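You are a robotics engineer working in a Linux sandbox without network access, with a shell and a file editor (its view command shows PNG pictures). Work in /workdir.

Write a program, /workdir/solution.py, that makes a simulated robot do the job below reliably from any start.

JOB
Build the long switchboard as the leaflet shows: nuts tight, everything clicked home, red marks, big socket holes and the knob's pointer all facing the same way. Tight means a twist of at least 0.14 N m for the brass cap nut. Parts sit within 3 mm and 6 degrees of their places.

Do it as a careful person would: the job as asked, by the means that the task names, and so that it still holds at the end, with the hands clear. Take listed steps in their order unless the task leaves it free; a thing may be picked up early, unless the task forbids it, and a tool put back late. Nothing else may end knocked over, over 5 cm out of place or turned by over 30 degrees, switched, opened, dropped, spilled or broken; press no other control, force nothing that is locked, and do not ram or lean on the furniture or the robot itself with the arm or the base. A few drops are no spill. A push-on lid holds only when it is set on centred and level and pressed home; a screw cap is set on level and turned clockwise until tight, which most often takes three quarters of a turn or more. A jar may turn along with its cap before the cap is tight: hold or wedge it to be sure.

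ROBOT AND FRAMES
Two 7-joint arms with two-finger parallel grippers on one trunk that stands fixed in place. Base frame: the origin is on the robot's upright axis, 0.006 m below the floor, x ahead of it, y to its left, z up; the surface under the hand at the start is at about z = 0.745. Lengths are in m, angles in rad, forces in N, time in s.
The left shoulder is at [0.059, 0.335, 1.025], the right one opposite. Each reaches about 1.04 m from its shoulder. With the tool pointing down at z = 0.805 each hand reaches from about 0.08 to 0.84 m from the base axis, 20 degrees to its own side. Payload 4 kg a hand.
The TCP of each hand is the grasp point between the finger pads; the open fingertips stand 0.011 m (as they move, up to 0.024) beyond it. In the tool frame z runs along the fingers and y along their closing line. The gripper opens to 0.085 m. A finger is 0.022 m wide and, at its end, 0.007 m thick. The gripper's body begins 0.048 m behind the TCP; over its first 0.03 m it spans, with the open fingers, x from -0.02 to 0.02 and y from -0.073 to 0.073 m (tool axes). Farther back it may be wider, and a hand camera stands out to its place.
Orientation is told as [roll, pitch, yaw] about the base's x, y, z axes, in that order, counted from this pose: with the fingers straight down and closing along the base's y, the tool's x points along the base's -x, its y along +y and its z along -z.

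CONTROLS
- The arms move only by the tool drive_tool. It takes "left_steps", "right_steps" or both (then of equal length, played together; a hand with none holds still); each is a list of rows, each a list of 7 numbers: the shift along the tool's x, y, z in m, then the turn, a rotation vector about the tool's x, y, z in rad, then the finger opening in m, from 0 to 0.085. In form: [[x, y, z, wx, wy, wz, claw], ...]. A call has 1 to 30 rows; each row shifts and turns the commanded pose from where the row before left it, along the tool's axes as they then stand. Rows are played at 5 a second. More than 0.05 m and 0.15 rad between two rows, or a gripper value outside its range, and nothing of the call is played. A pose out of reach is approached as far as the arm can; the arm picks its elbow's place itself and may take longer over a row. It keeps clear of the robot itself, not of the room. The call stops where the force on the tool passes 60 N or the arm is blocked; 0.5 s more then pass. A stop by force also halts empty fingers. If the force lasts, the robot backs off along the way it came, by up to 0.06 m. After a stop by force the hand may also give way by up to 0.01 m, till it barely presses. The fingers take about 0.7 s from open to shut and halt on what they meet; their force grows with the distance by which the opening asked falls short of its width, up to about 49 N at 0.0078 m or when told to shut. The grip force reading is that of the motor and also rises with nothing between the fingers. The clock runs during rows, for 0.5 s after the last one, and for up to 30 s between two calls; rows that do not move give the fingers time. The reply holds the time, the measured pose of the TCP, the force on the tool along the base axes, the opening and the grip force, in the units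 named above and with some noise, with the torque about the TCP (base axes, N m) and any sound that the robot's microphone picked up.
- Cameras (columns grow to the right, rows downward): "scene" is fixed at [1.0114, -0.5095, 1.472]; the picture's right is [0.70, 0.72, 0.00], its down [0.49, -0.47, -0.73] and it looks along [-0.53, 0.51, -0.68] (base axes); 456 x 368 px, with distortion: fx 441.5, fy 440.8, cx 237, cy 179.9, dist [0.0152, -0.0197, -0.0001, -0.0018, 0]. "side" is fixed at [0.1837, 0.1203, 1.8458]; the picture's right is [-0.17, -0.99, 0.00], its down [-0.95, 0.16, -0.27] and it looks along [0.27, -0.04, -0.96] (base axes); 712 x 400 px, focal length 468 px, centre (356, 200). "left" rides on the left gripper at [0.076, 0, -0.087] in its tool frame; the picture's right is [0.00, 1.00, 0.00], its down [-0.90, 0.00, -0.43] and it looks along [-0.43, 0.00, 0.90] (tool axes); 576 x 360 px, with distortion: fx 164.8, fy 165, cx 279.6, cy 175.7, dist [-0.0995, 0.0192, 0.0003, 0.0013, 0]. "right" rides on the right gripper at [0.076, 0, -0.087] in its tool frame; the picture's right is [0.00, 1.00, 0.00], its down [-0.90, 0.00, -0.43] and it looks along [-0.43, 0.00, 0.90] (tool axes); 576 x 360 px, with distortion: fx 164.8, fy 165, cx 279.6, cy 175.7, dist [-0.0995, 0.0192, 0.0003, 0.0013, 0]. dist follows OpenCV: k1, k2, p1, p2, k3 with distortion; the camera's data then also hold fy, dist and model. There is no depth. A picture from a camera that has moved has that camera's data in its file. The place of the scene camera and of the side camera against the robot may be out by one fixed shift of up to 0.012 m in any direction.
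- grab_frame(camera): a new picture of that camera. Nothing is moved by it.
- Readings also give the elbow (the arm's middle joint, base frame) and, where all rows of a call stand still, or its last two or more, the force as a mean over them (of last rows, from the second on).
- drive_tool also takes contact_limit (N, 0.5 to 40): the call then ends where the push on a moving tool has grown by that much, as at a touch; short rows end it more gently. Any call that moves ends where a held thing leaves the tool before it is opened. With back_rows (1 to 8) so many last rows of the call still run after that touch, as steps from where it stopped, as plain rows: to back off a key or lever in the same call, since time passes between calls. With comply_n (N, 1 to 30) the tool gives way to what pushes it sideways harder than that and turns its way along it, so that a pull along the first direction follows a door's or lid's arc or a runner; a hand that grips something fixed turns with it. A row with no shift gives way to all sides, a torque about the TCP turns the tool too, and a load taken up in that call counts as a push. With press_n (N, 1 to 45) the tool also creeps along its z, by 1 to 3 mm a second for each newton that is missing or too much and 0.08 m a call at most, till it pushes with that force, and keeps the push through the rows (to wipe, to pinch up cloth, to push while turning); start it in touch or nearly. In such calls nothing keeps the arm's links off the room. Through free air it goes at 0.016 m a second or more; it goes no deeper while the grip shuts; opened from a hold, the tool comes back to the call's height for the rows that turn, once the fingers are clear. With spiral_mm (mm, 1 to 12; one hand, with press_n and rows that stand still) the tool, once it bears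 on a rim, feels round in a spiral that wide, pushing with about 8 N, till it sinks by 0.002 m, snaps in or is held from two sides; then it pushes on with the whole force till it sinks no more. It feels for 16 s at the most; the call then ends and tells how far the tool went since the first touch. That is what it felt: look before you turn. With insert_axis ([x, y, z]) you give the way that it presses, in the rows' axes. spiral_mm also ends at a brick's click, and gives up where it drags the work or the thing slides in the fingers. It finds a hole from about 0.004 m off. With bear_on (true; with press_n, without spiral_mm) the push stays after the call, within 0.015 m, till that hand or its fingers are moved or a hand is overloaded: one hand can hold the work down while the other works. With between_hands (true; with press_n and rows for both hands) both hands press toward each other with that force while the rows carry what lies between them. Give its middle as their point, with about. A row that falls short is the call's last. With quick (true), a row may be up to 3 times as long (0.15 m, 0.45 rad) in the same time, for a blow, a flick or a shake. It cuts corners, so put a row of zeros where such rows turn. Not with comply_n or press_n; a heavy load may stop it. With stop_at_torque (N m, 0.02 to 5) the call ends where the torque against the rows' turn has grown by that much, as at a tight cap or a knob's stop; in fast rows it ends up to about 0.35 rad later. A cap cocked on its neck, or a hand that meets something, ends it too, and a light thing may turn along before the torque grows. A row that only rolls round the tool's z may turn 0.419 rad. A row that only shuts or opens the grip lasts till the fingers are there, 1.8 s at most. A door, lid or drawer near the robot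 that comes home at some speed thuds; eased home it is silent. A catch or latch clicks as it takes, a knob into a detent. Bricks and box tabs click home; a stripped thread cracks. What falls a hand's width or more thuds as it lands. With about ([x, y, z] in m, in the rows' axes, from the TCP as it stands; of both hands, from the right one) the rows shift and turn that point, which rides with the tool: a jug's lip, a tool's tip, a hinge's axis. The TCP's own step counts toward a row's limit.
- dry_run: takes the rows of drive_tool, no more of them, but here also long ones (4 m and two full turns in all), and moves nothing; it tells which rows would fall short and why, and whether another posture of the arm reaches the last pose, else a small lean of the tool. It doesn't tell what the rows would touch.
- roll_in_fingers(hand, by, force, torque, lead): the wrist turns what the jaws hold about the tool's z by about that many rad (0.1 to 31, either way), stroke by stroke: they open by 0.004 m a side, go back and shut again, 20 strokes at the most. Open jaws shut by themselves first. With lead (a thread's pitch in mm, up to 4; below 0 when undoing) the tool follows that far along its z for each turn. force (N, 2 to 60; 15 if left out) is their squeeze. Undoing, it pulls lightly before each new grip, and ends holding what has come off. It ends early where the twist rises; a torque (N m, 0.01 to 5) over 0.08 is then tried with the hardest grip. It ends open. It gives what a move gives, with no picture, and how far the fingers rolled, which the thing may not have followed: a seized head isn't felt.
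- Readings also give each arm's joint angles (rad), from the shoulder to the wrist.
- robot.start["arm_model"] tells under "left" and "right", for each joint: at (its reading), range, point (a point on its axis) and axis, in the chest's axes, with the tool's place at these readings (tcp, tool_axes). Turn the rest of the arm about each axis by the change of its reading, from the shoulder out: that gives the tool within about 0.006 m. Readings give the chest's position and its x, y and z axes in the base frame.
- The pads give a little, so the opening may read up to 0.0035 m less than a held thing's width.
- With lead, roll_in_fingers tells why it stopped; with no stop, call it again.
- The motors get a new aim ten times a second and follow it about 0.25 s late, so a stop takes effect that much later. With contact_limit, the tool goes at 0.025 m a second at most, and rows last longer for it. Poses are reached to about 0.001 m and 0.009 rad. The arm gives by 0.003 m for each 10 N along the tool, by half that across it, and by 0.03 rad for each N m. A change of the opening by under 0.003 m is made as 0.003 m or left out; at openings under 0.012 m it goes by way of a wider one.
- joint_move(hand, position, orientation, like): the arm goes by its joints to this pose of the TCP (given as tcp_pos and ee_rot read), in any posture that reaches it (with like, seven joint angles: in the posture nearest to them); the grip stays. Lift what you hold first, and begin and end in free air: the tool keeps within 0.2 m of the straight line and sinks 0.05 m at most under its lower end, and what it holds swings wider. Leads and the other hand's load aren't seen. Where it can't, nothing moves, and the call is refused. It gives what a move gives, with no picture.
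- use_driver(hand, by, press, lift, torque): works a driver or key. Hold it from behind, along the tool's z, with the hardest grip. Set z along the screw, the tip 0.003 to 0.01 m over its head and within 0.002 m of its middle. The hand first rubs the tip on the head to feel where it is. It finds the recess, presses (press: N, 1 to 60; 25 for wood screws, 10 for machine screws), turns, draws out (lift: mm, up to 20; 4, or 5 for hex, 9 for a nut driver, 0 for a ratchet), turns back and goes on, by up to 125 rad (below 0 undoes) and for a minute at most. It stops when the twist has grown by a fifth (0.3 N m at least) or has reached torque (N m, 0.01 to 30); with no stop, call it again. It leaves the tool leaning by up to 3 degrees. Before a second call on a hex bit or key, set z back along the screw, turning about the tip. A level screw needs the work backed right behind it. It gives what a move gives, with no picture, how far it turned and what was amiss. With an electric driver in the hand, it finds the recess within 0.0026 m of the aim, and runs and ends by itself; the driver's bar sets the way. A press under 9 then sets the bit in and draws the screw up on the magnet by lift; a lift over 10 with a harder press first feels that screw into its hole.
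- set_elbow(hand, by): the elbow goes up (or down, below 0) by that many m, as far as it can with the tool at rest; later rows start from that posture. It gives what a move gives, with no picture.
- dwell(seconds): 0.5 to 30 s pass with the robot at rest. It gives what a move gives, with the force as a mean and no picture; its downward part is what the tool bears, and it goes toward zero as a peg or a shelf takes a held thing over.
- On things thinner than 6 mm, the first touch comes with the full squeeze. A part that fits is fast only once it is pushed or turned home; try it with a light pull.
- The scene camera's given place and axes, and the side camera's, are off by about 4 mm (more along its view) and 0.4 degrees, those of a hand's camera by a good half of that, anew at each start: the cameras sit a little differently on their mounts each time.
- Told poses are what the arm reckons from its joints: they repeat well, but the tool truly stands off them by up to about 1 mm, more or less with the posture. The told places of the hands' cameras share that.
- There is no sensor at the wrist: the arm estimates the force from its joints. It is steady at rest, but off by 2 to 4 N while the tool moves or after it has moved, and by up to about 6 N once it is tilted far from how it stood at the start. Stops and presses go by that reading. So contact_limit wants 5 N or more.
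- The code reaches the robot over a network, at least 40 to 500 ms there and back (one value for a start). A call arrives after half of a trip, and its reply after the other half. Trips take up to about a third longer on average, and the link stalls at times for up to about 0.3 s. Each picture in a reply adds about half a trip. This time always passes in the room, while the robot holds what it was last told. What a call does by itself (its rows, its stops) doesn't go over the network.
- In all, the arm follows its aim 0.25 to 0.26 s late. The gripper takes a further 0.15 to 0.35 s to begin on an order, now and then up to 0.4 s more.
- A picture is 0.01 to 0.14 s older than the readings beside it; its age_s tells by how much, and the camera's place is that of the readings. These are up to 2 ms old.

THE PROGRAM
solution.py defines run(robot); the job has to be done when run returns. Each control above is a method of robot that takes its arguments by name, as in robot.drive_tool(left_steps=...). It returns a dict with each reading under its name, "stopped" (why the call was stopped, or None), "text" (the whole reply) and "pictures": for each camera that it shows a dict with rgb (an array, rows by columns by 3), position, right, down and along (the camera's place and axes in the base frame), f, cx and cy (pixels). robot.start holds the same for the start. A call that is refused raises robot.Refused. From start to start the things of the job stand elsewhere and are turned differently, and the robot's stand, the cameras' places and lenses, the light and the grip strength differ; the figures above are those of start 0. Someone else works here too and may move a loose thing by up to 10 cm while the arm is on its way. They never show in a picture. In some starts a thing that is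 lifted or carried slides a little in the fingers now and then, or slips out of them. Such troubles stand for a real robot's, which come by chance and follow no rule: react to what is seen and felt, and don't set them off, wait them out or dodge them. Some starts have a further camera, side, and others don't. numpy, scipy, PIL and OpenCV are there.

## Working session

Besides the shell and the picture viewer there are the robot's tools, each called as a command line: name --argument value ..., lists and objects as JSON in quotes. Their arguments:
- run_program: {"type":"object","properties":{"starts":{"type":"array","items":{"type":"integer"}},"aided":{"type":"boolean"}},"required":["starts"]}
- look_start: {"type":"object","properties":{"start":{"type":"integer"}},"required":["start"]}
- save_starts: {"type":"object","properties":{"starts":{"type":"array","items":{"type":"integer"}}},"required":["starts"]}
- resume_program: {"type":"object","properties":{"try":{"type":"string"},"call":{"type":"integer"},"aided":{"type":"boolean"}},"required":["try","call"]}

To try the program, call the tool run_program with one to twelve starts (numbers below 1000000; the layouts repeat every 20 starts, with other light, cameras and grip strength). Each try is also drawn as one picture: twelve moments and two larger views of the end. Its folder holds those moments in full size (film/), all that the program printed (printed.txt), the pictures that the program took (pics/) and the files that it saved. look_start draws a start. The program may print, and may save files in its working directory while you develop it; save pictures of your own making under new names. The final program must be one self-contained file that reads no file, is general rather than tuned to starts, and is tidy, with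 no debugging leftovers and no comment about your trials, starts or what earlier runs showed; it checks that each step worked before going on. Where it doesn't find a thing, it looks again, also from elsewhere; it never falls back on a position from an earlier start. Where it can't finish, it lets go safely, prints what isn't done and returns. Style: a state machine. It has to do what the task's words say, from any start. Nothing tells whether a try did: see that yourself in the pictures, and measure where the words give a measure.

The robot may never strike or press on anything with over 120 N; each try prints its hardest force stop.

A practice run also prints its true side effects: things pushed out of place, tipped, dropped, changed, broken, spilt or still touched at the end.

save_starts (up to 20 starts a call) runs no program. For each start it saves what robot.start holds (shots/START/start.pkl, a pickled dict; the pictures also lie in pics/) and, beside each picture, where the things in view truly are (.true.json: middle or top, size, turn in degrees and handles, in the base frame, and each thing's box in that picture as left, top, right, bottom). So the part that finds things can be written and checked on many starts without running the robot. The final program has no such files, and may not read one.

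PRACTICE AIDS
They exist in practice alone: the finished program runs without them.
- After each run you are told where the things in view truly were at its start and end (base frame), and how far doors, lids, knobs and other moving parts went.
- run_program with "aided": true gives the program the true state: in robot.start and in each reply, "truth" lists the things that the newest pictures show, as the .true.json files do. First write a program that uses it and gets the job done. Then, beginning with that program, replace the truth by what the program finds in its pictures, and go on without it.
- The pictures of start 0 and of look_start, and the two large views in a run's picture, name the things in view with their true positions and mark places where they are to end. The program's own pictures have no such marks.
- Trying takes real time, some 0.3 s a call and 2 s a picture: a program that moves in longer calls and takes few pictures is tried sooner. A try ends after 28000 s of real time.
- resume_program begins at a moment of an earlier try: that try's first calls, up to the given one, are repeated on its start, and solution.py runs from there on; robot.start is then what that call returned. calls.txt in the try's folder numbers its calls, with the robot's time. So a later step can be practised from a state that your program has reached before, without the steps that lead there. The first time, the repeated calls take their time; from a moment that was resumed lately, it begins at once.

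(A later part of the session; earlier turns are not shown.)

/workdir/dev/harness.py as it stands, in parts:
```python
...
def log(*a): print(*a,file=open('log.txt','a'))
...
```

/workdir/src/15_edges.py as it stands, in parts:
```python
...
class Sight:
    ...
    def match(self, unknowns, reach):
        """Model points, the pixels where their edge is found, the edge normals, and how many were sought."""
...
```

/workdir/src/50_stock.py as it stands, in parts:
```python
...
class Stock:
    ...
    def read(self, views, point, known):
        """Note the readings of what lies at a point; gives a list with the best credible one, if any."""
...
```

```bash
cd /workdir && echo "=== 10"; grep -n "" runs/051_start10/log.txt | awk '/knob at/{p=1} p' | head -40 | cut -c1-230; echo; echo "=== 5 fan"; grep -n "" runs/051_start5/log.txt | awk '/fan at/{p=1} p' | head -32 | cut -c1-230; echo "=== 0"; head -14 runs/051_start0/log.txt | cut -c1-200; grep -n "limit" runs/051_start0/calls.log | cut -c1-400
```

```text
=== 10
124:@1065 2026s knob at +124 mm [ 411. -104.  -38.] t0 sc666 r FIT c3 w25 gap5 off-0 d4 th8 lean 7/8 <[-0.3  0.7 -1. ] yaw-0 tilt0>
125:   hold <[-0.3  0.9 -0.7] yaw0 tilt1>
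126:  !! INSERT @1090 dropped on purpose from 12 mm, pressed 9
127:   close [] missing 1
128:@1101 2083s knob at +124 mm !! -> REVISIT
129:   touch 6.7
130:   heard thud 45
131:  !! FASTEN @1128 it did not click home
132:  !! FASTEN @1151 the fingertips met nothing
133:   close [] missing 1
134:@1157 2176s knob at +124 mm !! -> CHOOSE
135:   survey missing 1 unexplained []
136:@1174 2213s SURVEY k0.983 missing 1 cpu 104 MB 240 
137:@1205 2213s INSPECT k0.983 missing 1 cpu 104 MB 240 
138:   survey missing 1 unexplained []
139:@1205 2251s SURVEY k0.983 missing 1 cpu 105 MB 240 
140:@1238 2251s INSPECT k0.983 missing 1 cpu 105 MB 240 
141:   close [('carrier', array([   5., -209.,  -49.]), 895, '<[-0.7  0.1  0. ] yaw-87 tilt90>')] missing 1
142:@1238 2270s carrier at -135 mm [   5. -209.  -49.] t90 sc895 r set c33 w25 gap5 off-6 d4 th90 lean 1/2 -> [ 314. -123.] t90 <[-0.7  0.1  0. ] yaw-87 tilt90>
143:   close [('carrier', array([ 301., -125.,  -38.]), 912, '<[-0.5  0.6 -0.5] yaw-42 tilt90>')] missing 1
144:@1264 2305s carrier at -135 mm [ 301. -125.  -38.] t90 sc912 r set c25 w31 gap5 off-6 d2 th45 lean 45/45 -> [   0. -125.] t0 <[-0.5  0.6 -0.5] yaw-42 tilt90>
145:   close [('carrier', array([   1., -124.,  -32.]), 687, '<[ 0.6  0.5 -1.3] yaw180 tilt0>')] missing 1
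146:@1291 2355s carrier at -135 mm [   1. -124.  -32.] t0 sc687 l FIT c8 w31 gap5 off6 d0 th15 lean 15/16 <[ 0.6  0.5 -1.3] yaw180 tilt0>
147:   hold <[ 0.8  0.7 -2.2] yaw180 tilt3>
148:   in 19.0 s7.8
149:   touch 8.5
150:   heard snap 35
151:@1333 2411s FINISH k0.983 missing 1 cpu 112 MB 240 ['knob at +124 mm']

=== 5 fan
121:@1048 1859s fan at +124 mm [ 414. -135.  -31.] t0 sc2469 r FIT c2 w52 gap5 off0 d4 th0 lean 0/1 <[-0.4  0.4 -0.4] yaw-0 tilt0>
122:   hold <[-0.3  0.8 -1.2] yaw0 tilt1>
123:  !! INSERT @1073 dropped on purpose from 9 mm, pressed 0
124:  !! SET_DOWN @1080 stopped in row 2 (right hand): the force on the tool passed its limit at 66 N (the readings are from after the stop); the commanded pose is now the measured one
125:  !! SET_DOWN @1088 a pose was out of reach
126:   close [] missing 1
127:@1103 1936s fan at +124 mm !! -> CHOOSE
128:   survey missing 0 unexplained []
129:@1121 1966s SURVEY k0.953 missing 0 cpu 94 MB 240 
130:   close [('fan', array([ 405., -152.,  -24.]), 1177, '<[-0.9 -0.1 -0.8] yaw-3 tilt74>')] missing 0
131:@1152 1991s fan at +124 mm [ 405. -152.  -24.] t74 sc1177 r set c20 w52 gap5 off0 d2 th52 lean 22/27 -> [297. -95.] t25 <[-0.9 -0.1 -0.8] yaw-3 tilt74>
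132:   close [('fan', array([307., -96., -31.]), 2744, '<[-0.2  0.6 -0.4] yaw0 tilt0>')] missing 0
133:@1188 2044s fan at +124 mm [307. -96. -31.] t0 sc2745 r FIT c2 w52 gap5 off0 d4 th0 lean 0/2 <[-0.2  0.6 -0.4] yaw0 tilt0>
134:   hold <[ 0.1  0.1 -0.4] yaw0 tilt2>
135:   in 3.9
136:   touch 2.2
137:   heard snap 45
138:   close [('knob', array([ 275., -205.,  -44.]), 713, '<[-0.1 -0.2  0.1] yaw1 tilt86>')] missing 0
139:@1230 2099s knob at +124 mm [ 275. -205.  -44.] t90 sc714 l set c22 w24 gap5 off0 d4 th60 lean 30/30 -> [ -56. -126.] t30 <[-0.1 -0.2  0.1] yaw1 tilt86>
140:   close [('knob', array([ -67., -123.,  -38.]), 655, '<[ 0.1  0.3 -1.7] yaw-0 tilt0>')] missing 0
141:@1261 2155s knob at +124 mm [ -67. -123.  -38.] t0 sc656 l FIT c2 w24 gap5 off0 d4 th0 lean 0/2 <[ 0.1  0.3 -1.7] yaw-0 tilt0>
142:   hold <[-0.5 -0.2 -0.9] yaw-0 tilt1>
143:  !! INSERT @1285 dropped on purpose from 22 mm, pressed 0
144:   close [] missing 1
145:@1294 2203s knob at +124 mm !! -> REVISIT
146:   touch 2.5
147:   heard snap 25
148:   pointer 9.8 true 10 dz 12
149:   pointer 0.3 true 0 dz 12
150:   close [('carrier', array([ 231., -186.,  -38.]), 877, '<[-0.3 -0.6 -0.6] yaw-48 tilt90>')] missing 0
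151:@1356 2280s carrier at -135 mm [ 231. -186.  -38.] t90 sc878 r set c23 w30 gap5 off-6 d2 th45 lean 45/45 -> [ 300. -125.] t0 <[-0.3 -0.6 -0.6] yaw-48 tilt90>
152:   close [('carrier', array([ 301., -126.,  -33.]), 691, '<[-1.   0.  -1.5] yaw179 tilt0>')] missing 0
=== 0
   touch 0.6
   touch 0.3
@3 81s CALIBRATE k0.994 missing 14 cpu 1 MB 126 
   survey missing 0 unexplained []
@43 124s SURVEY k0.994 missing 0 cpu 21 MB 213 
@74 156s plate at +0 mm [  -0. -109.  -29.] t1 sc0 l FIT c4 w76 gap4 off0 d6 th0 lean 1/0 <[ 1.  -1.2  0.4] yaw-0 tilt0>
  !! PICK @81 it slipped out of the fingers
@91 186s plate at +0 mm [  1. -91. -28.] t2 sc0 r FIT c11 w58 gap5 off0 d6 th0 lean 2/0 <[-0.  -0.7  0.9] yaw-0 tilt13>
   hold <[ 2.5  0.1 -0.5] yaw-0 tilt12>
   in 14.8 s6.0
   close [('nut', array([ 364., -182.,  -37.]), 371, '<[-1.4 -0.8  0.6] yaw-110 tilt0>')] missing 0
@123 255s nut at +163 mm [ 364. -182.  -37.] t0 sc372 r FIT c0 w18 gap5 off-0 d4 th0 lean 0/0 <[-1.4 -0.8  0.6] yaw-110 tilt0>
   hold <[-1.4 -0.9 -0.3] yaw-112 tilt1>
  !! INSERT @147 dropped on purpose from 22 mm, pressed 0
23:33 62.2 drive r 9 {'contact_limit': 6.0} [ 478.1 -107.   794.7] [  0.1  -0.2 -84.8] w 0.0506 F [-0.2, 1.1, 0.7] q [0.476, 0.705, -0.019, 1.742, 0.026, 0.696, 1.148] room 0.49  stopped in row 8 (right hand): the force on the tool changed by as much as was asked; the commanded pose now lies on the row's line, as far along as t
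31:42 79.7 drive l 9 {'contact_limit': 6.0} [458.3 126.9 794.7] [-0.1  0.1 94.8] w 0.0506 F [-2.5, 0.1, 0.2] q [0.284, 0.688, -0.274, 1.834, 0.283, 0.656, 0.763] room 0.54  stopped in row 7 (left hand): the force on the tool changed by as much as was asked; the commanded pose now lies on the row's line, as far along as th
62:85 166.3 drive l 10 {'contact_limit': 6.0} [469.    9.6 774.7] [-0.4  0.1 94.7] w 0.0851 F [-1.3, 2.3, -0.1] q [0.459, 0.845, -0.342, 1.578, 0.372, 0.777, 0.529] room 0.61  
65:88 171.8 drive l 4 {'contact_limit': 10.0} [468.6   9.4 793.4] [-0.5  0.2 94.6] w 0.0656 F [-1.7, 0.8, -0.3] q [0.452, 0.813, -0.356, 1.571, 0.36, 0.813, 0.538] room 0.60  stopped in row 4 (left hand): the held thing left the tool; the commanded pose is now the measured one
78:104 204.1 drive r 10 {'contact_limit': 6.0} [488.9  -1.2 781.8] [  -1.4   -0.8 -176.1] w 0.0678 F [-0.3, 0.9, 0.2] q [0.274, 0.953, -0.667, 1.477, 0.641, 0.934, -1.049] room 0.45  
81:107 209.6 drive r 4 {'contact_limit': 10.0} [488.   -1.5 799.7] [  -1.4   -0.8 -176.1] w 0.0576 F [-1.6, 0.7, -2.0] q [0.269, 0.925, -0.679, 1.471, 0.62, 0.963, -1.037] room 0.45  
87:114 219.9 drive r 8 {'contact_limit': 6.0} [576.8   7.3 830.6] [   0.1    0.1 -175.2] w 0.0576 F [0.7, 0.8, -0.1] q [0.293, 1.025, -0.679, 1.091, 0.614, 1.213, -0.85] room 0.46  stopped in row 6 (right hand): the force on the tool changed by as much as was asked; the commanded pose now lies on the row's line, as far along as t
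107:140 265.5 drive r 9 {'contact_limit': 6.0} [ 426.4 -357.   783.2] [  0.1  -0.1 179.3] w 0.0285 F [-0.1, 0.7, 0.6] q [-0.326, 0.618, -0.346, 2.101, 0.433, 0.492, -0.36] room 0.29  
110:143 270.6 drive r 4 {'contact_limit': 10.0} [ 426.7 -357.5  799.4] [  0.1  -0.1 179.3] w 0.0179 F [-0.3, 0.5, -1.9] q [-0.349, 0.583, -0.375, 2.089, 0.407, 0.541, -0.335] room 0.29  
116:150 280.9 drive r 1 {'contact_limit': 6.0} [ 589.7 -143.   853.4] [  -0.1    0.2 -166.3] w 0.0179 F [-0.2, 0.1, 0.7] q [0.093, 0.824, -0.464, 1.339, 0.386, 1.063, -0.374] room 0.39  
144:185 344.5 drive r 8 {'contact_limit': 6.0} [ 590.1 -142.5  847.3] [ 0.6 -0.1 94.9] w 0.0 F [-0.8, 1.2, 1.2] q [0.363, 0.785, 0.051, 1.34, -0.047, 1.026, -1.789] room 0.47  stopped in row 6 (right hand): the force on the tool changed by as much as was asked; the commanded pose now lies on the row's line, as far along as t
159:200 550.0 drive r 9 {'contact_limit': 6.0} [ 590.2 -142.7  835.1] [  0.6  -0.1 117.4] w 0.0314 F [-0.6, 1.5, 0.6] q [0.483, 0.81, 0.272, 1.356, -0.23, 1.018, -1.262] room 0.51  
166:207 567.2 drive r 8 {'contact_limit': 6.0} [ 590.5 -142.5  842.4] [ 0.5  0.1 94.7] w 0.0 F [0.3, 1.4, 0.8] q [0.539, 0.81, 0.377, 1.353, -0.314, 1.047, -1.599] room 0.52  stopped in row 8 (right hand): the force on the tool changed by as much as was asked; the commanded pose now lies on the row's line, as far along as t
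170:211 574.8 drive r 8 {'contact_limit': 6.0} [ 590.6 -142.1  823.5] [ 0.2 -0.2 95.2] w 0.0611 F [-0.3, 0.8, 1.9] q [0.534, 0.833, 0.365, 1.375, -0.325, 0.997, -1.58] room 0.52  stopped in row 8 (right hand): the force on the tool changed by as much as was asked; the commanded pose now lies on the row's line, as far along as t
184:229 604.7 drive r 10 {'contact_limit': 6.0} [ 498.4 -259.3  783.3] [ -0.1  -0.1 179.8] w 0.0288 F [-0.7, 0.9, -0.7] q [0.075, 0.689, -0.12, 1.85, 0.131, 0.611, -0.278] room 0.39  
187:232 609.8 drive r 4 {'contact_limit': 10.0} [ 498.9 -259.7  799.7] [ -0.1  -0.1 179.8] w 0.0173 F [-0.4, 1.4, -1.8] q [0.054, 0.66, -0.148, 1.838, 0.145, 0.654, -0.29] room 0.38  
191:236 617.4 drive r 5 {'contact_limit': 6.0} [452.3   8.1 783.5] [   0.2    0.1 -136.1] w 0.0173 F [0.2, 0.4, 1.4] q [0.536, 0.82, -0.295, 1.576, 0.311, 0.789, -0.194] room 0.52  stopped in row 5 (right hand): the force on the tool changed by as much as was asked; the commanded pose now lies on the row's line, as far along as t
207:256 651.0 drive l 10 {'contact_limit': 6.0} [452.4   7.6 783.2] [ -0.1   0.3 147.3] w 0.0288 F [-3.8, 0.3, -0.4] q [0.36, 0.86, -0.552, 1.613, 0.572, 0.831, -0.579] room 0.58  
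210:259 656.1 drive l 4 {'contact_limit': 10.0} [452.2   8.8 799.4] [ -0.1   0.3 147.4] w 0.0182 F [-1.8, 1.7, -1.7] q [0.351, 0.834, -0.565, 1.604, 0.553, 0.864, -0.564] room 0.57  
215:265 665.5 drive l 5 {'contact_limit': 6.0} [562.8 180.8 840.8] [  0.2  -0.3 157.8] w 0.0182 F [-0.8, 1.1, -0.8] q [-0.037, 0.801, -0.567, 1.491, 0.473, 0.995, -0.265] room 0.46  
241:298 719.5 drive l 8 {'contact_limit': 6.0} [563.2 179.4 847.1] [  1.5  -0.2 -85.6] w 0.0 F [-0.8, -0.4, 0.6] q [0.372, 0.691, 0.131, 1.539, -0.098, 0.89, -1.859] room 0.56  stopped in row 6 (left hand): the force on the tool changed by as much as was asked; the commanded pose now lies on the row's line, as far along as th
257:314 908.3 drive l 9 {'contact_limit': 6.0} [562.7 179.2 834.1] [ -1.2   0.9 117.2] w 0.0314 F [-3.2, 2.4, 0.9] q [0.148, 0.73, -0.239, 1.545, 0.213, 0.867, 0.634] room 0.51  
264:321 925.4 drive l 8 {'contact_limit': 6.0} [562.9 179.7 842.2] [-1.8  0.4 94.3] w 0.0 F [-2.2, -0.3, 0.6] q [0.08, 0.731, -0.353, 1.539, 0.307, 0.895, 0.958] room 0.49  stopped in row 8 (left hand): the force on the tool changed by as much as was asked; the commanded pose now lies on the row's line, as far along as th
268:325 933.0 drive l 8 {'contact_limit': 6.0} [563.  179.4 823.9] [-1.4  0.3 94.8] w 0.0614 F [-0.9, 1.0, 1.1] q [0.089, 0.761, -0.34, 1.546, 0.316, 0.864, 0.944] room 0.49  stopped in row 8 (left hand): the force on the tool changed by as much as was asked; the commanded pose now lies on the row's line, as far along as th
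283:344 965.2 drive r 10 {'contact_limit': 6.0} [ 595.6 -203.4  789.5] [ -0.1   0.  -85.4] w 0.0653 F [0.1, 1.4, 0.5] q [0.054, 0.871, -0.314, 1.438, 0.311, 0.883, 1.189] room 0.38  
286:347 971.0 drive r 4 {'contact_limit': 10.0} [ 595.6 -203.6  808.4] [  0.    0.1 -85.4] w 0.0547 F [0.3, 1.6, -1.8] q [0.049, 0.843, -0.325, 1.426, 0.302, 0.922, 1.196] room 0.38  
292:354 982.9 drive r 7 {'contact_limit': 6.0} [572.   57.8 826.3] [  1.8  -0.5 -85.6] w 0.0547 F [2.0, 2.9, 2.5] q [0.534, 0.997, -0.304, 1.004, 0.305, 1.157, 0.826] room 0.54  
297:359 992.3 drive r 8 {'contact_limit': 6.0} [572.5  51.7 834. ] [  1.6  -0.2 -85.6] w 0.0365 F [-0.3, 0.3, 1.0] q [0.518, 0.981, -0.309, 1.012, 0.298, 1.168, 0.838] room 0.54  stopped in row 8 (right hand): the force on the tool changed by as much as was asked; the commanded pose now lies on the row's line, as far along as t
315:381 1029.0 drive r 10 {'contact_limit': 6.0} [ 683.9 -247.7  775.6] [  0.   -0.2 -87.7] w 0.0653 F [-0.2, 1.1, 0.1] q [-0.014, 1.052, -0.339, 1.073, 0.34, 1.068, 1.283] room 0.35  
318:384 1034.3 drive r 4 {'contact_limit': 10.0} [ 683.9 -248.3  792.9] [ -0.3  -0.1 -87.6] w 0.0544 F [-1.0, 0.6, -1.5] q [-0.019, 1.033, -0.347, 1.056, 0.332, 1.108, 1.295] room 0.35  
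324:391 1046.4 drive r 7 {'contact_limit': 6.0} [580.1 -37.7 828. ] [  1.8  -0.3 -85.4] w 0.0547 F [1.6, 1.0, 1.4] q [0.347, 0.894, -0.349, 1.241, 0.337, 1.035, 0.909] room 0.47  stopped in row 7 (right hand): the force on the tool changed by as much as was asked; the commanded pose now lies on the row's line, as far along as t
329:396 1056.0 drive r 8 {'contact_limit': 6.0} [578.  -37.7 834.3] [  1.4  -0.6 -85.9] w 0.0365 F [-0.9, 0.2, 1.1] q [0.351, 0.888, -0.347, 1.23, 0.333, 1.059, 0.904] room 0.47  stopped in row 8 (right hand): the force on the tool changed by as much as was asked; the commanded pose now lies on the row's line, as far along as t
346:417 1091.9 drive l 10 {'contact_limit': 6.0} [634.2 398.4 775.7] [ 0.1 -0.2 74.3] w 0.0653 F [-1.6, -0.4, 0.7] q [-0.417, 1.007, -0.6, 1.318, 0.609, 0.998, 1.55] room 0.33  
349:420 1097.2 drive l 4 {'contact_limit': 10.0} [634.  397.6 793.1] [ 0.  -0.2 74.3] w 0.0547 F [-2.4, 0.6, -0.2] q [-0.421, 0.981, -0.611, 1.311, 0.595, 1.03, 1.559] room 0.33  
355:427 1108.6 drive l 7 {'contact_limit': 6.0} [568.7 107.1 838.8] [-1.7  0.4 94.5] w 0.0547 F [-1.7, 2.4, 0.3] q [0.127, 0.831, -0.529, 1.414, 0.473, 0.993, 0.73] room 0.51  stopped in row 5 (left hand): the force on the tool changed by as much as was asked; the commanded pose now lies on the row's line, as far along as th
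362:434 1124.9 drive l 8 {'contact_limit': 6.0} [569.  107.4 833.9] [-1.6  0.5 94.4] w 0.0365 F [-0.9, 2.1, 1.2] q [0.129, 0.838, -0.52, 1.417, 0.469, 0.981, 0.735] room 0.51  stopped in row 8 (left hand): the force on the tool changed by as much as was asked; the commanded pose now lies on the row's line, as far along as th
377:453 1157.4 drive l 10 {'contact_limit': 6.0} [643.6 302.7 775.2] [  0.   -0.1 117.8] w 0.0653 F [-1.6, 1.6, 1.6] q [-0.15, 0.969, -0.389, 1.295, 0.396, 0.953, 0.77] room 0.42  
380:456 1162.7 drive l 4 {'contact_limit': 10.0} [643.5 302.3 793.1] [  0.   -0.1 117.9] w 0.0547 F [-3.0, 0.2, -1.1] q [-0.154, 0.942, -0.396, 1.286, 0.386, 0.986, 0.777] room 0.42  
386:463 1177.4 drive l 7 {'contact_limit': 6.0} [570.9  85.9 828.8] [  1.8  -0.4 -85.6] w 0.0544 F [-0.4, 2.1, -0.1] q [0.583, 0.799, 0.243, 1.4, -0.206, 0.937, -1.943] room 0.63  stopped in row 7 (left hand): the force on the tool changed by as much as was asked; the commanded pose now lies on the row's line, as far along as th
394:471 1207.5 drive l 8 {'contact_limit': 6.0} [570.7  85.7 834.1] [  1.8  -0.3 -85.7] w 0.0365 F [-2.9, 0.9, 1.8] q [0.593, 0.792, 0.258, 1.395, -0.211, 0.951, -1.937] room 0.63  stopped in row 7 (left hand): the force on the tool changed by as much as was asked; the commanded pose now lies on the row's line, as far along as th
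395:472 1210.0 drive l 5 {'press_n': 25} [570.5  85.9 833.5] [  1.4  -0.3 -85.7] w 0.0333 F [-0.8, 2.5, 1.5] q [0.59, 0.796, 0.257, 1.388, -0.215, 0.962, -1.934] room 0.63 snap stopped in row 5 (left hand): the force on the tool passed its limit at 60 N (the readings are from after the stop); the commanded pose is now the mea
409:490 1241.5 drive l 10 {'contact_limit': 6.0} [554.8 293.2 787.6] [ 0.1  7.5 94.8] w 0.0646 F [-1.1, 2.1, 1.5] q [-0.25, 0.794, -0.386, 1.672, 0.218, 0.712, 1.295] room 0.39  
412:493 1246.8 drive l 4 {'contact_limit': 10.0} [554.8 293.9 805.7] [ 0.   7.5 94.9] w 0.0544 F [-3.3, 1.9, -0.3] q [-0.26, 0.763, -0.4, 1.662, 0.208, 0.752, 1.3] room 0.39  
418:500 1257.5 drive l 1 {'contact_limit': 6.0} [577.2  14.9 843.5] [-1.4  7.7 94. ] w 0.0544 F [-1.1, 3.8, 1.6] q [0.314, 0.852, -0.351, 1.286, 0.204, 0.946, 0.848] room 0.57  
444:533 1316.3 drive l 8 {'contact_limit': 6.0} [577.8  18.2 834.1] [  2.3  -0.2 -85.3] w 0.0365 F [-1.9, 2.9, 1.4] q [0.777, 0.892, 0.461, 1.234, -0.386, 1.066, -1.946] room 0.69  stopped in row 8 (left hand): the force on the tool changed by as much as was asked; the commanded pose now lies on the row's line, as far along as th
462:555 1355.3 drive l 10 {'contact_limit': 6.0} [558.3 244.2 789.1] [-0.1 -0.1 94.7] w 0.0646 F [-1.0, 2.1, 1.8] q [0.003, 0.787, -0.271, 1.62, 0.278, 0.77, 1.089] room 0.47  
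465:558 1361.0 drive l 4 {'contact_limit': 10.0} [558.2 244.3 807.1] [ 0.   0.2 94.7] w 0.0544 F [-2.4, 2.2, -0.6] q [-0.01, 0.759, -0.286, 1.607, 0.265, 0.813, 1.103] room 0.46  
471:565 1371.4 drive l 1 {'contact_limit': 6.0} [578.9  -3.5 846.2] [-2.   0.5 94.6] w 0.0547 F [-1.6, 3.2, 0.6] q [0.445, 0.902, -0.284, 1.134, 0.267, 1.107, 0.752] room 0.61  
496:597 1426.4 drive l 8 {'contact_limit': 6.0} [579.   -3.6 834.1] [  1.8  -0.3 -85.4] w 0.0365 F [-2.1, 1.1, 3.4] q [0.742, 0.909, 0.351, 1.161, -0.295, 1.091, -2.042] room 0.69  stopped in row 8 (left hand): the force on the tool changed by as much as was asked; the commanded pose now lies on the row's line, as far along as th
514:619 1465.3 drive r 10 {'contact_limit': 6.0} [380.6 178.  787.1] [  -0.1   -0.2 -159.6] w 0.0653 F [0.1, 0.4, -0.2] q [0.822, 0.983, -0.382, 1.21, 0.368, 1.018, -0.887] room 0.63  
517:622 1470.6 drive r 4 {'contact_limit': 10.0} [380.7 178.8 805.1] [   0.1   -0.1 -159.7] w 0.0547 F [-0.2, 0.8, -0.3] q [0.826, 0.96, -0.384, 1.194, 0.361, 1.056, -0.883] room 0.62  
523:629 1482.7 drive r 5 {'contact_limit': 6.0} [583.6 -69.9 832.7] [  2.1  -0.4 -84.7] w 0.0547 F [-0.4, 0.2, -0.8] q [0.126, 0.948, -0.709, 1.29, 0.66, 1.107, 0.757] room 0.40  
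550:663 1546.1 drive r 8 {'contact_limit': 6.0} [584.6 -70.6 833.8] [-0.3  0.  94.8] w 0.0365 F [-0.6, 0.1, 1.7] q [0.737, 0.887, 0.555, 1.281, -0.475, 1.098, -1.621] room 0.59  stopped in row 8 (right hand): the force on the tool changed by as much as was asked; the commanded pose now lies on the row's line, as far along as t
568:685 1583.5 drive l 10 {'contact_limit': 6.0} [420.9 474.2 774.9] [ -0.2  -0.1 136.2] w 0.0653 F [-0.8, 2.8, 1.7] q [-0.606, 0.658, -0.314, 2.04, 0.41, 0.501, 0.754] room 0.32  
571:688 1588.9 drive l 4 {'contact_limit': 10.0} [421.1 474.3 793.2] [  0.   -0.1 136.5] w 0.0547 F [-1.9, 2.7, -0.6] q [-0.628, 0.621, -0.344, 2.026, 0.382, 0.557, 0.775] room 0.32  
577:695 1601.1 drive l 7 {'contact_limit': 6.0} [566.8 153.6 824.8] [-0.3  0.1 94.8] w 0.0547 F [-2.2, 2.0, 0.7] q [0.024, 0.838, -0.552, 1.471, 0.494, 0.969, 0.778] room 0.48  stopped in row 7 (left hand): the force on the tool changed by as much as was asked; the commanded pose now lies on the row's line, as far along as th
582:700 1610.2 drive l 8 {'contact_limit': 6.0} [566.3 153.3 833.7] [-0.3  0.1 94.8] w 0.0358 F [-1.7, 1.5, 3.9] q [0.024, 0.824, -0.555, 1.464, 0.483, 0.988, 0.784] room 0.47  stopped in row 6 (left hand): the force on the tool changed by as much as was asked; the commanded pose now lies on the row's line, as far along as th
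598:720 1645.7 drive l 10 {'contact_limit': 6.0} [488.  415.7 792.1] [  0.    0.1 -93.1] w 0.0653 F [-3.9, 1.6, -1.2] q [-0.038, 0.658, 0.236, 1.883, -0.243, 0.628, -1.093] room 0.45  stopped in row 10 (left hand): the force on the tool changed by as much as was asked; the commanded pose now lies on the row's line, as far along as t
618:746 1690.7 drive l 10 {'contact_limit': 6.0} [487.4 414.4 791.8] [-0.2 -0.1 86.4] w 0.0653 F [-3.2, 2.6, 3.8] q [-0.576, 0.742, -0.571, 1.868, 0.599, 0.705, 1.29] room 0.31  
642:776 1747.5 drive l 10 {'contact_limit': 6.0} [487.2 415.4 793.7] [  0.1   0.  176.1] w 0.0317 F [-0.1, 1.4, -0.2] q [-0.187, 0.649, 0.023, 1.878, -0.026, 0.616, 0.295] room 0.42  
645:779 1752.5 drive l 4 {'contact_limit': 10.0} [487.  415.2 810.1] [  0.1   0.1 176.1] w 0.0218 F [-2.0, 2.0, 0.2] q [-0.187, 0.614, 0.023, 1.869, -0.024, 0.656, 0.293] room 0.42  
649:783 1761.3 drive l 5 {'contact_limit': 6.0} [479.   70.7 794.9] [-0.1  0.1 64.4] w 0.0221 F [-3.2, 2.0, 3.2] q [0.283, 0.787, -0.433, 1.662, 0.431, 0.787, 1.107] room 0.55  
670:810 1808.6 drive l 10 {'contact_limit': 6.0} [479.5  72.2 786.8] [  0.1   0.  153.9] w 0.0653 F [-2.2, 1.8, -0.7] q [0.583, 0.747, 0.056, 1.679, -0.061, 0.719, -0.04] room 0.62  
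673:813 1813.9 drive l 4 {'contact_limit': 10.0} [479.3  72.5 804.7] [  0.1   0.  153.9] w 0.0544 F [-1.3, 2.4, -1.0] q [0.585, 0.714, 0.058, 1.67, -0.058, 0.759, -0.044] room 0.62  
678:819 1824.5 drive l 7 {'contact_limit': 6.0} [567.7 130.6 825.6] [-1.4  0.1 94.6] w 0.0544 F [-1.0, 0.8, 3.1] q [0.271, 0.777, -0.187, 1.464, 0.18, 0.895, 0.977] room 0.54  
683:824 1833.7 drive l 8 {'contact_limit': 6.0} [567.7 130.3 833.9] [-1.3  0.  94.6] w 0.0365 F [-1.1, 1.0, 2.9] q [0.267, 0.766, -0.192, 1.456, 0.18, 0.916, 0.976] room 0.54  stopped in row 8 (left hand): the force on the tool changed by as much as was asked; the commanded pose now lies on the row's line, as far along as th
700:845 1869.5 drive r 10 {'contact_limit': 6.0} [ 487.8 -432.7  780. ] [  0.9 -22.   94. ] w 0.0653 F [1.1, 0.0, 0.7] q [-0.223, 0.824, 0.379, 1.703, -0.695, 1.031, -0.496] room 0.30  
703:848 1875.3 drive r 4 {'contact_limit': 10.0} [ 487.2 -433.8  797.2] [  1.  -22.   94.4] w 0.0547 F [0.8, -0.3, -1.1] q [-0.218, 0.792, 0.391, 1.695, -0.672, 1.066, -0.515] room 0.30  
709:855 1887.4 drive r 7 {'contact_limit': 6.0} [ 585.9 -104.3  825.7] [-1.3  0.1 94.6] w 0.0547 F [3.4, 1.5, 2.4] q [0.684, 0.855, 0.518, 1.37, -0.449, 1.012, -1.574] room 0.57  
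714:860 1896.6 drive r 8 {'contact_limit': 6.0} [ 584.3 -103.9  834.2] [-1.3  0.1 94.6] w 0.0365 F [1.1, 0.7, 2.1] q [0.688, 0.841, 0.522, 1.368, -0.44, 1.026, -1.581] room 0.57  stopped in row 8 (right hand): the force on the tool changed by as much as was asked; the commanded pose now lies on the row's line, as far along as t
730:880 1929.9 drive r 10 {'contact_limit': 6.0} [ 384.2 -268.4  771.5] [  0.    0.  155.6] w 0.0355 F [0.2, 0.5, -0.2] q [0.367, 0.578, 0.244, 2.246, -0.387, 0.356, -0.22] room 0.45  
733:883 1935.2 drive r 4 {'contact_limit': 10.0} [ 384.5 -268.4  788.1] [  0.    0.1 155.7] w 0.0256 F [-0.2, 0.5, -1.4] q [0.396, 0.532, 0.283, 2.238, -0.36, 0.412, -0.244] room 0.45  
739:890 1950.1 drive r 8 {'contact_limit': 6.0} [ 584.4 -104.3  849.7] [  0.8  -1.4 -40.6] w 0.0256 F [0.8, 0.4, 1.3] q [0.248, 0.808, -0.309, 1.332, 0.281, 1.021, 1.822] room 0.44  stopped in row 7 (right hand): the force on the tool changed by as much as was asked; the commanded pose now lies on the row's line, as far along as t
746:897 1970.3 drive r 8 {'contact_limit': 6.0} [ 586.1 -104.1  853.4] [ -0.2 -11.8 110.3] w 0.0 F [0.0, 0.7, 1.6] q [0.522, 0.826, 0.436, 1.323, -0.578, 1.143, -1.157] room 0.52  stopped in row 8 (right hand): the force on the tool changed by as much as was asked; the commanded pose now lies on the row's line, as far along as t
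773:931 2029.7 drive r 10 {'contact_limit': 6.0} [354.9  59.  771. ] [   2.1   -0.1 -157.3] w 0.0349 F [0.5, 0.9, 0.0] q [0.7, 0.826, -0.387, 1.669, 0.459, 0.763, -0.923] room 0.57  
776:934 2035.0 drive r 4 {'contact_limit': 10.0} [354.7  59.9 787.9] [   2.3    0.1 -157.4] w 0.0256 F [0.1, 1.2, -0.7] q [0.698, 0.798, -0.396, 1.656, 0.443, 0.803, -0.915] room 0.56  
781:939 2044.5 drive r 5 {'contact_limit': 6.0} [ 467.2 -345.7  784. ] [  2.4   0.1 172.4] w 0.0256 F [0.4, 0.7, 5.1] q [-0.223, 0.661, -0.305, 1.967, 0.424, 0.581, -0.515] room 0.31  
796:958 2076.1 drive r 10 {'contact_limit': 6.0} [ 494.1 -350.5  782.6] [  2.8 -37.4 171.1] w 0.0416 F [1.3, 0.8, -0.1] q [-0.112, 1.098, -0.119, 1.129, 0.073, 1.574, -0.143] room 0.32  
799:961 2081.4 drive r 4 {'contact_limit': 10.0} [ 495.  -350.5  798.6] [  2.8 -37.5 170.8] w 0.0317 F [0.1, 1.0, -1.1] q [-0.113, 1.075, -0.119, 1.122, 0.068, 1.606, -0.145] room 0.32  
808:970 2099.8 drive r 5 {'contact_limit': 6.0} [ 507.8 -307.8  787.2] [  0.1  52.4 -85.2] w 0.0314 F [1.8, -0.8, 1.1] q [-0.552, 1.028, -0.175, 1.588, -0.686, 1.159, 2.564] room 0.18  stopped in row 5 (right hand): the force on the tool changed by as much as was asked; the commanded pose now lies on the row's line, as far along as t
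825:991 2135.0 drive r 9 {'contact_limit': 6.0} [ 503.6 -288.3  798.9] [  -0.2    7.4 -176.6] w 0.024 F [1.5, 1.0, 0.0] q [0.166, 0.6, 0.106, 1.981, -0.145, 0.436, 0.105] room 0.41  
828:994 2140.1 drive r 4 {'contact_limit': 10.0} [ 503.8 -287.9  815.3] [  -0.2    7.4 -176.7] w 0.0134 F [0.7, 1.3, -0.6] q [0.175, 0.565, 0.117, 1.969, -0.138, 0.483, 0.096] room 0.41  
835:1002 2154.2 drive r 4 {'contact_limit': 6.0} [562.  152.7 849.3] [   0.2    9.  -175.6] w 0.0134 F [1.3, 1.2, 1.0] q [0.871, 1.021, 0.169, 0.841, -0.044, 1.168, -0.698] room 0.65  
862:1036 2216.0 drive r 8 {'contact_limit': 6.0} [565.6 155.3 849.5] [-0.5 -4.9 94.7] w 0.0 F [0.3, 0.7, 1.0] q [0.862, 1.107, 0.443, 0.681, -0.471, 1.361, -2.061] room 0.66  stopped in row 7 (right hand): the force on the tool changed by as much as was asked; the commanded pose now lies on the row's line, as far along as t
```

```bash
cd /workdir && cat runs/0{31,37,38,42,43,45,48,50,51}_start*/printed.txt | grep "slipped" | sed 's/ at [+-][0-9]* mm//' | sort | uniq -c | sort -k2; echo; python3 - <<'E'
import glob,re,collections,numpy as np
T=collections.defaultdict(list)
for f in glob.glob('/workdir/runs/0[2-5]*_start*/log.txt'):
    if int(f.split('/')[-2][:3])<23: continue
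    L=open(f).read().split('\n'); kind=None
    for i,l in enumerate(L):
        m=re.match(r'@\d+ \d+s (\w+) at',l)
        if m: kind=m[1]
        m=re.match(r'   touch (\S+)',l)
        if m and i+1<len(L) and ('heard snap' in L[i+1] or L[i+1].startswith('   roll')): T[kind].append(float(m[1]))
for k,v in T.items(): print(k,len(v),np.percentile(v,[0,5,50,95,100]).round(1))
E
```

```text
      1 carrier, SET_DOWN: it slipped out of the fingers
      3 fan, ALIGN: it slipped out of the fingers
      2 nut, ALIGN: it slipped out of the fingers
      1 nut, INSERT: it slipped out of the fingers
      5 nut, PICK: it slipped out of the fingers
      1 nut, SET_DOWN: it slipped out of the fingers
      1 plate, ALIGN: it slipped out of the fingers
      1 plate, INSERT: it slipped out of the fingers
      2 plate, PICK: it slipped out of the fingers
      5 socket, ALIGN: it slipped out of the fingers
      1 socket, INSERT: it slipped out of the fingers
      3 switch, ALIGN: it slipped out of the fingers
      2 switch, INSERT: it slipped out of the fingers
      3 switch, PICK: it slipped out of the fingers

nut 114 [2.1 2.8 4.  5.  7.1]
socket 95 [-0.4  0.1  1.3  2.7  4.8]
switch 224 [-0.8  0.3  1.5  3.5  5. ]
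holder 44 [0.3 0.8 2.9 4.3 5.4]
lamp 44 [-0.1  0.6  3.3  4.4  5.7]
fan 53 [0.  1.3 3.  5.2 5.9]
carrier 42 [0.1 0.8 2.4 4.7 8.5]
knob 49 [-0.5  0.   1.5  3.   3.6]
```

```bash
cd /workdir && sed -n 40,94p src/45_recognise.py; sed -n 124,232p src/45_recognise.py
```

```text
        for other in others:
            cv2.fillConvexPoly(free, self.silhouette(other), 0)
        valid = free * sample(view.unmasked(3), pixels)
        light, yellow, red = view.camera.tones(self.rgb)
        window = cv2.getStructuringElement(cv2.MORPH_ELLIPSE, (21, 21))
        spot = ramp(cv2.morphologyEx(light, cv2.MORPH_BLACKHAT, window), 0.03, 0.3)
        blush = cv2.morphologyEx(cv2.GaussianBlur(red, (0, 0), 1), cv2.MORPH_TOPHAT, window)
        tint = 1.3 * blush / (cv2.dilate(blush, window) + 0.1)
        hoop = cv2.circle(np.zeros((15, 15), np.uint8), (7, 7), 7, 1)
        hole = ramp(cv2.erode(light, hoop) - cv2.erode(light, None), 0.03, 0.35)
        paints = [(sample(layer, pixels) / 100 - 1) * valid for layer in bench.evidence(view)]
        self.paints = np.vstack(paints + [(mark - 0.3) * valid for mark in (spot, tint, hole)]).astype(np.float32)
        self.blurred = cv2.GaussianBlur(self.paints, (0, 0), 3)
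        slopes = [cv2.Scharr(tone, -1, 1, 0) + 1j * cv2.Scharr(tone, -1, 0, 1)
                  for tone in (np.exp(light / 2) * 2, yellow)]
        energy = cv2.GaussianBlur(sum(np.abs(slope) ** 2 for slope in slopes), (0, 0), 2.5)
        grain = sum(slope ** 2 for slope in slopes) / (energy + 1.0) / 2 * valid
        self.grain = np.dstack([grain.real, grain.imag]).astype(np.float32)

    def silhouette(self, part):
        corners = self.eye.inverse(part.corners)
        return hull(corners[:, :2] * self.focal / corners[:, 2:] + CROP_SIZE / 2)

    def gold_beyond(self, nut):
        """Over how many square mm the golden patch runs on outside a supposed nut, as that of a yellow plug does."""
        golden = np.uint8(self.paints[BRASS * CROP_SIZE:][:CROP_SIZE] > 0.8)
        inside = cv2.fillConvexPoly(0 * golden, self.silhouette(nut), 1)
        labels, _ = ndimage.label(cv2.morphologyEx(golden, cv2.MORPH_OPEN, round_window(7)))
        joined = np.isin(labels, labels[inside > 0]) & (labels > 0)
        return np.sum(joined & (cv2.dilate(inside, round_window(9)) == 0)) * (CROP_PITCH / MM) ** 2

    def pixels(self, p, R, points):
        placed = (R.reshape(-1, 3) @ points).reshape(len(R), 3, -1) + p[..., None]
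        zoom = self.focal / placed[:, 2]
        return [np.clip(placed[:, i] * zoom + CROP_SIZE / 2, 0, CROP_SIZE - 1) for i in (0, 1)]

    def score(self, samples, p, R, sharp):
        """How many square mm speak for each pose; p and R hold groups of poses that lie close together."""
        groups = p.shape[:2]
        layers = np.repeat(samples.looks(np.float32(R[:, 0, 2])), groups[1], 0)
        p, R = np.float32(self.eye.inverse(p)).reshape(-1, 3), np.float32(self.eye.R.T @ R).reshape(-1, 3, 3)
        toward = -np.einsum("hij,hi->hj", R, unit(p))
        line = np.argmax(toward[::groups[1]] @ SIGHT_LINES.T, 1)
        across, down = self.pixels(p, R, samples.points)
        found = cv2.remap(self.paints if sharp else self.blurred, across, down + layers * CROP_SIZE, cv2.INTER_LINEAR)
        total = (found * np.minimum(toward @ samples.normals, 1)).reshape(*groups, -1) @ samples.areas[line, :, None]
        if sharp:
            grain = cv2.remap(self.grain, *self.pixels(p, R, samples.edge_points), cv2.INTER_LINEAR)
            a, b = R[:, 0] @ samples.tangents, R[:, 1] @ samples.tangents
            along = ((b * b - a * a) * grain[..., 0] - 2 * a * b * grain[..., 1]) / np.sqrt(a * a + b * b + 1e-3)
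            total += EDGE_WORTH * along.reshape(*groups, -1) @ samples.lengths[line, :, None]
        return total[..., 0]


@dataclass(eq=False)
        chosen.append(views[worth.argmax()])
        worth *= ramp(np.linalg.norm(lines - lines[worth.argmax()], axis=1), 0, 0.5)
    return chosen


class Matcher:
    """Finds the pose of a shape that best explains some crops and lets it rest on the bench."""

    def __init__(self, bench, crops, shape):
        self.bench, self.crops, self.shape = bench, crops, shape

    def off_rest(self, R):
        """By how many degrees these attitudes are tilted beyond the nearest natural one."""
        beyond = np.degrees(np.arccos(np.clip(R[..., 2, 2:], -1, 1))) - RESTS[self.shape.kind]
        return np.take_along_axis(beyond, np.abs(beyond).argmin(-1)[..., None], -1)[..., 0]

    def doubt(self, p, R, sharp):
        """What speaks against poses whatever the pictures show."""
        frame = np.swapaxes(R @ self.shape.coarse.edge_points, -1, -2) + p[..., None, :]
        askew = np.minimum(np.abs(self.off_rest(R)), 10) * (4 if self.shape.kind in ROUND else 2)
        return 30 * np.clip(self.bench.unrest(frame) - 2, 0, 12) + sharp * askew

    def rate(self, p, R, sharp):
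        samples = self.shape.fine if sharp else self.shape.coarse
        return np.average([crop.score(samples, p, R, sharp) for crop in self.crops], 0,
                          [crop.focal ** -1.5 for crop in self.crops])

    def climb(self, p, R, strides, sharp, freedom=ANY_WAY):
        """Improve many poses of the shape's centre at once, in strides of so many mm; the best comes first."""
        count = len(freedom)
        probes = np.vstack([np.zeros(count), np.eye(count), -np.eye(count)])
        p, each = np.broadcast_to(p, (len(R), 3)), np.arange(len(R))
        for stride in strides:
            def trial(steps):
                steps = stride * steps @ freedom
                turns = turn(steps[..., 3:].reshape(-1, 3)).reshape(len(steps), -1, 3, 3)
                moved = p[:, None] + steps[..., :3], turns @ R[:, None]
                return *moved, self.rate(*moved, sharp) - self.doubt(*moved, sharp)

            scores = trial(probes[None])[2]
            here, ahead, behind = np.split(scores, [1, 1 + count], 1)
            leap = (ahead - behind) / np.maximum(2 * (2 * here - ahead - behind), np.abs(ahead - behind) / 1.5 + 1e-6)
            moved_p, moved_R, scores = trial(np.stack([0 * leap, leap, leap / 2, probes[scores.argmax(1)]], 1))
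            best = scores.argmax(1)
            p, R, scores = moved_p[each, best], moved_R[each, best], scores[each, best]
        order = np.argsort(-scores)
        return p[order], R[order], scores[order]

    def sweep(self, point, choices, count, freedom):
        """Climb from the best turn about the upright of each of the likeliest ways to lie."""
        R = choices.reshape(-1, 1, 3, 3)
        scores = self.rate(np.broadcast_to(point, R.shape[:3]), R, False).reshape(choices.shape[:2])
        ups = np.argsort(-scores.max(1))[:count]
        return self.climb(point, choices[ups, scores[ups].argmax(1)], (3, 3, 2), False, freedom)

    def rough(self, point):
        """The likeliest poses near a point, both askew and at rest on level ground, and the best score."""
        for _ in range(2):
            p, R, scores = self.sweep(point, ANY_ATTITUDES, ASKEW_TRIALS, ANY_WAY)
            point = p[0]
        rest_p, rest_R, _ = self.sweep(point, REST_ATTITUDES[self.shape.kind], RESTING_TRIALS, NO_TILTING)
        return np.vstack([p, rest_p]), np.vstack([R, rest_R]), scores[0]

    def exact(self, p, R):
        """The part that fits best, starting from rough poses and trying its look-alike sides too."""
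        resting = Pose(p[ASKEW_TRIALS], R[ASKEW_TRIALS])
        if self.shape.kind in ROUND:
            p, R = p[0], ROUND_ATTITUDES
        p, R, _ = self.climb(p, R, (1.5, 1), True, NO_TILTING)
        p, R, _ = self.climb(p[:10], R[:10], (1.5, 1.5, 1), True)
        if self.shape.kind == "knob":
            sides = [spin(Y, over) @ spin(Z, degrees) for over in (0, 180) for degrees in range(0, 360, 20)]
            turned = stacked([pose @ Pose(R=side) for pose in (Pose(p[0], R[0]), resting) for side in sides])
            p, R, _ = self.climb(turned.p, turned.R, (1.5, 1), True)
        p, R, scores = self.climb(np.vstack([p[:2], p[:2]]), np.vstack([R[:2], R[:2] @ spin(Z, 180)]),
                                  (1, 0.7, 0.5, 0.5, 0.3), True)
        beyond = self.off_rest(R[0])
        R = spin(unit(np.cross(R[0, :, 2], Z)), beyond * (abs(beyond) < 4)) @ R[0]
        return Part(self.shape, Pose(p[0] - R @ self.shape.centre, R), float(scores[0]))


def along_pointer(views, knob):
    """A knob's pose turned the last few degrees, so that its y runs along the red line on its top."""
    xs, ys = np.meshgrid(np.linspace(-9, 9, 73), np.linspace(3.5, 11.5, 33))
    strip, total, weights = knob.pose(np.dstack([xs, ys, 0 * xs]) * knob.shape.size), 0, 1
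    for view in views:
        pixels, way = view.project(strip), view.eye.p - knob.pose.p
        if degrees_between(way, knob.pose.R[:, 2]) < 60 and view.shows(pixels).all():
            rgb = sample(np.float32(view.rgb), pixels)
            first = view.camera.tones(rgb)[2][:, 16:-16].mean(0).argmax()
            green = rgb[:, first:first + 33, 1]
            line = np.maximum(np.minimum(green[:, :1], green[:, -1:]) - green, 0.01) ** 1.5
            slope = np.polyfit(ys[:, 0], np.average(xs[:, :33], 1, line), 1, w=line.sum(1))[0]
            total, weights = total + np.clip(slope, -0.15, 0.15) / (way @ way) ** 2, weights + 1 / (way @ way) ** 2
    return knob.pose @ Pose(R=turn(-Z * total / weights))


def pointer_turn(views, knob):
    """By how many degrees an upright knob is turned beyond its pose, or None where its red line is not seen."""
    spokes = knob.pose(ring(120)[:, None] * np.linspace(4, 11, 15)[:, None] * knob.shape.size)
    redness = np.mean([view.camera.tones(sample(view.rgb, view.project(spokes)))[2] for view in views], (0, 2))
    if redness.max() - np.median(redness) < 0.08:
        return None
    found = replace(knob, pose=knob.pose @ Pose(R=spin(Z, 3 * redness.argmax() - 90)))
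    for _ in range(5):
        found.pose = along_pointer(views, found)
    return float(np.degrees(turn_vector(knob.pose.R.T @ found.pose.R)[2]))
```

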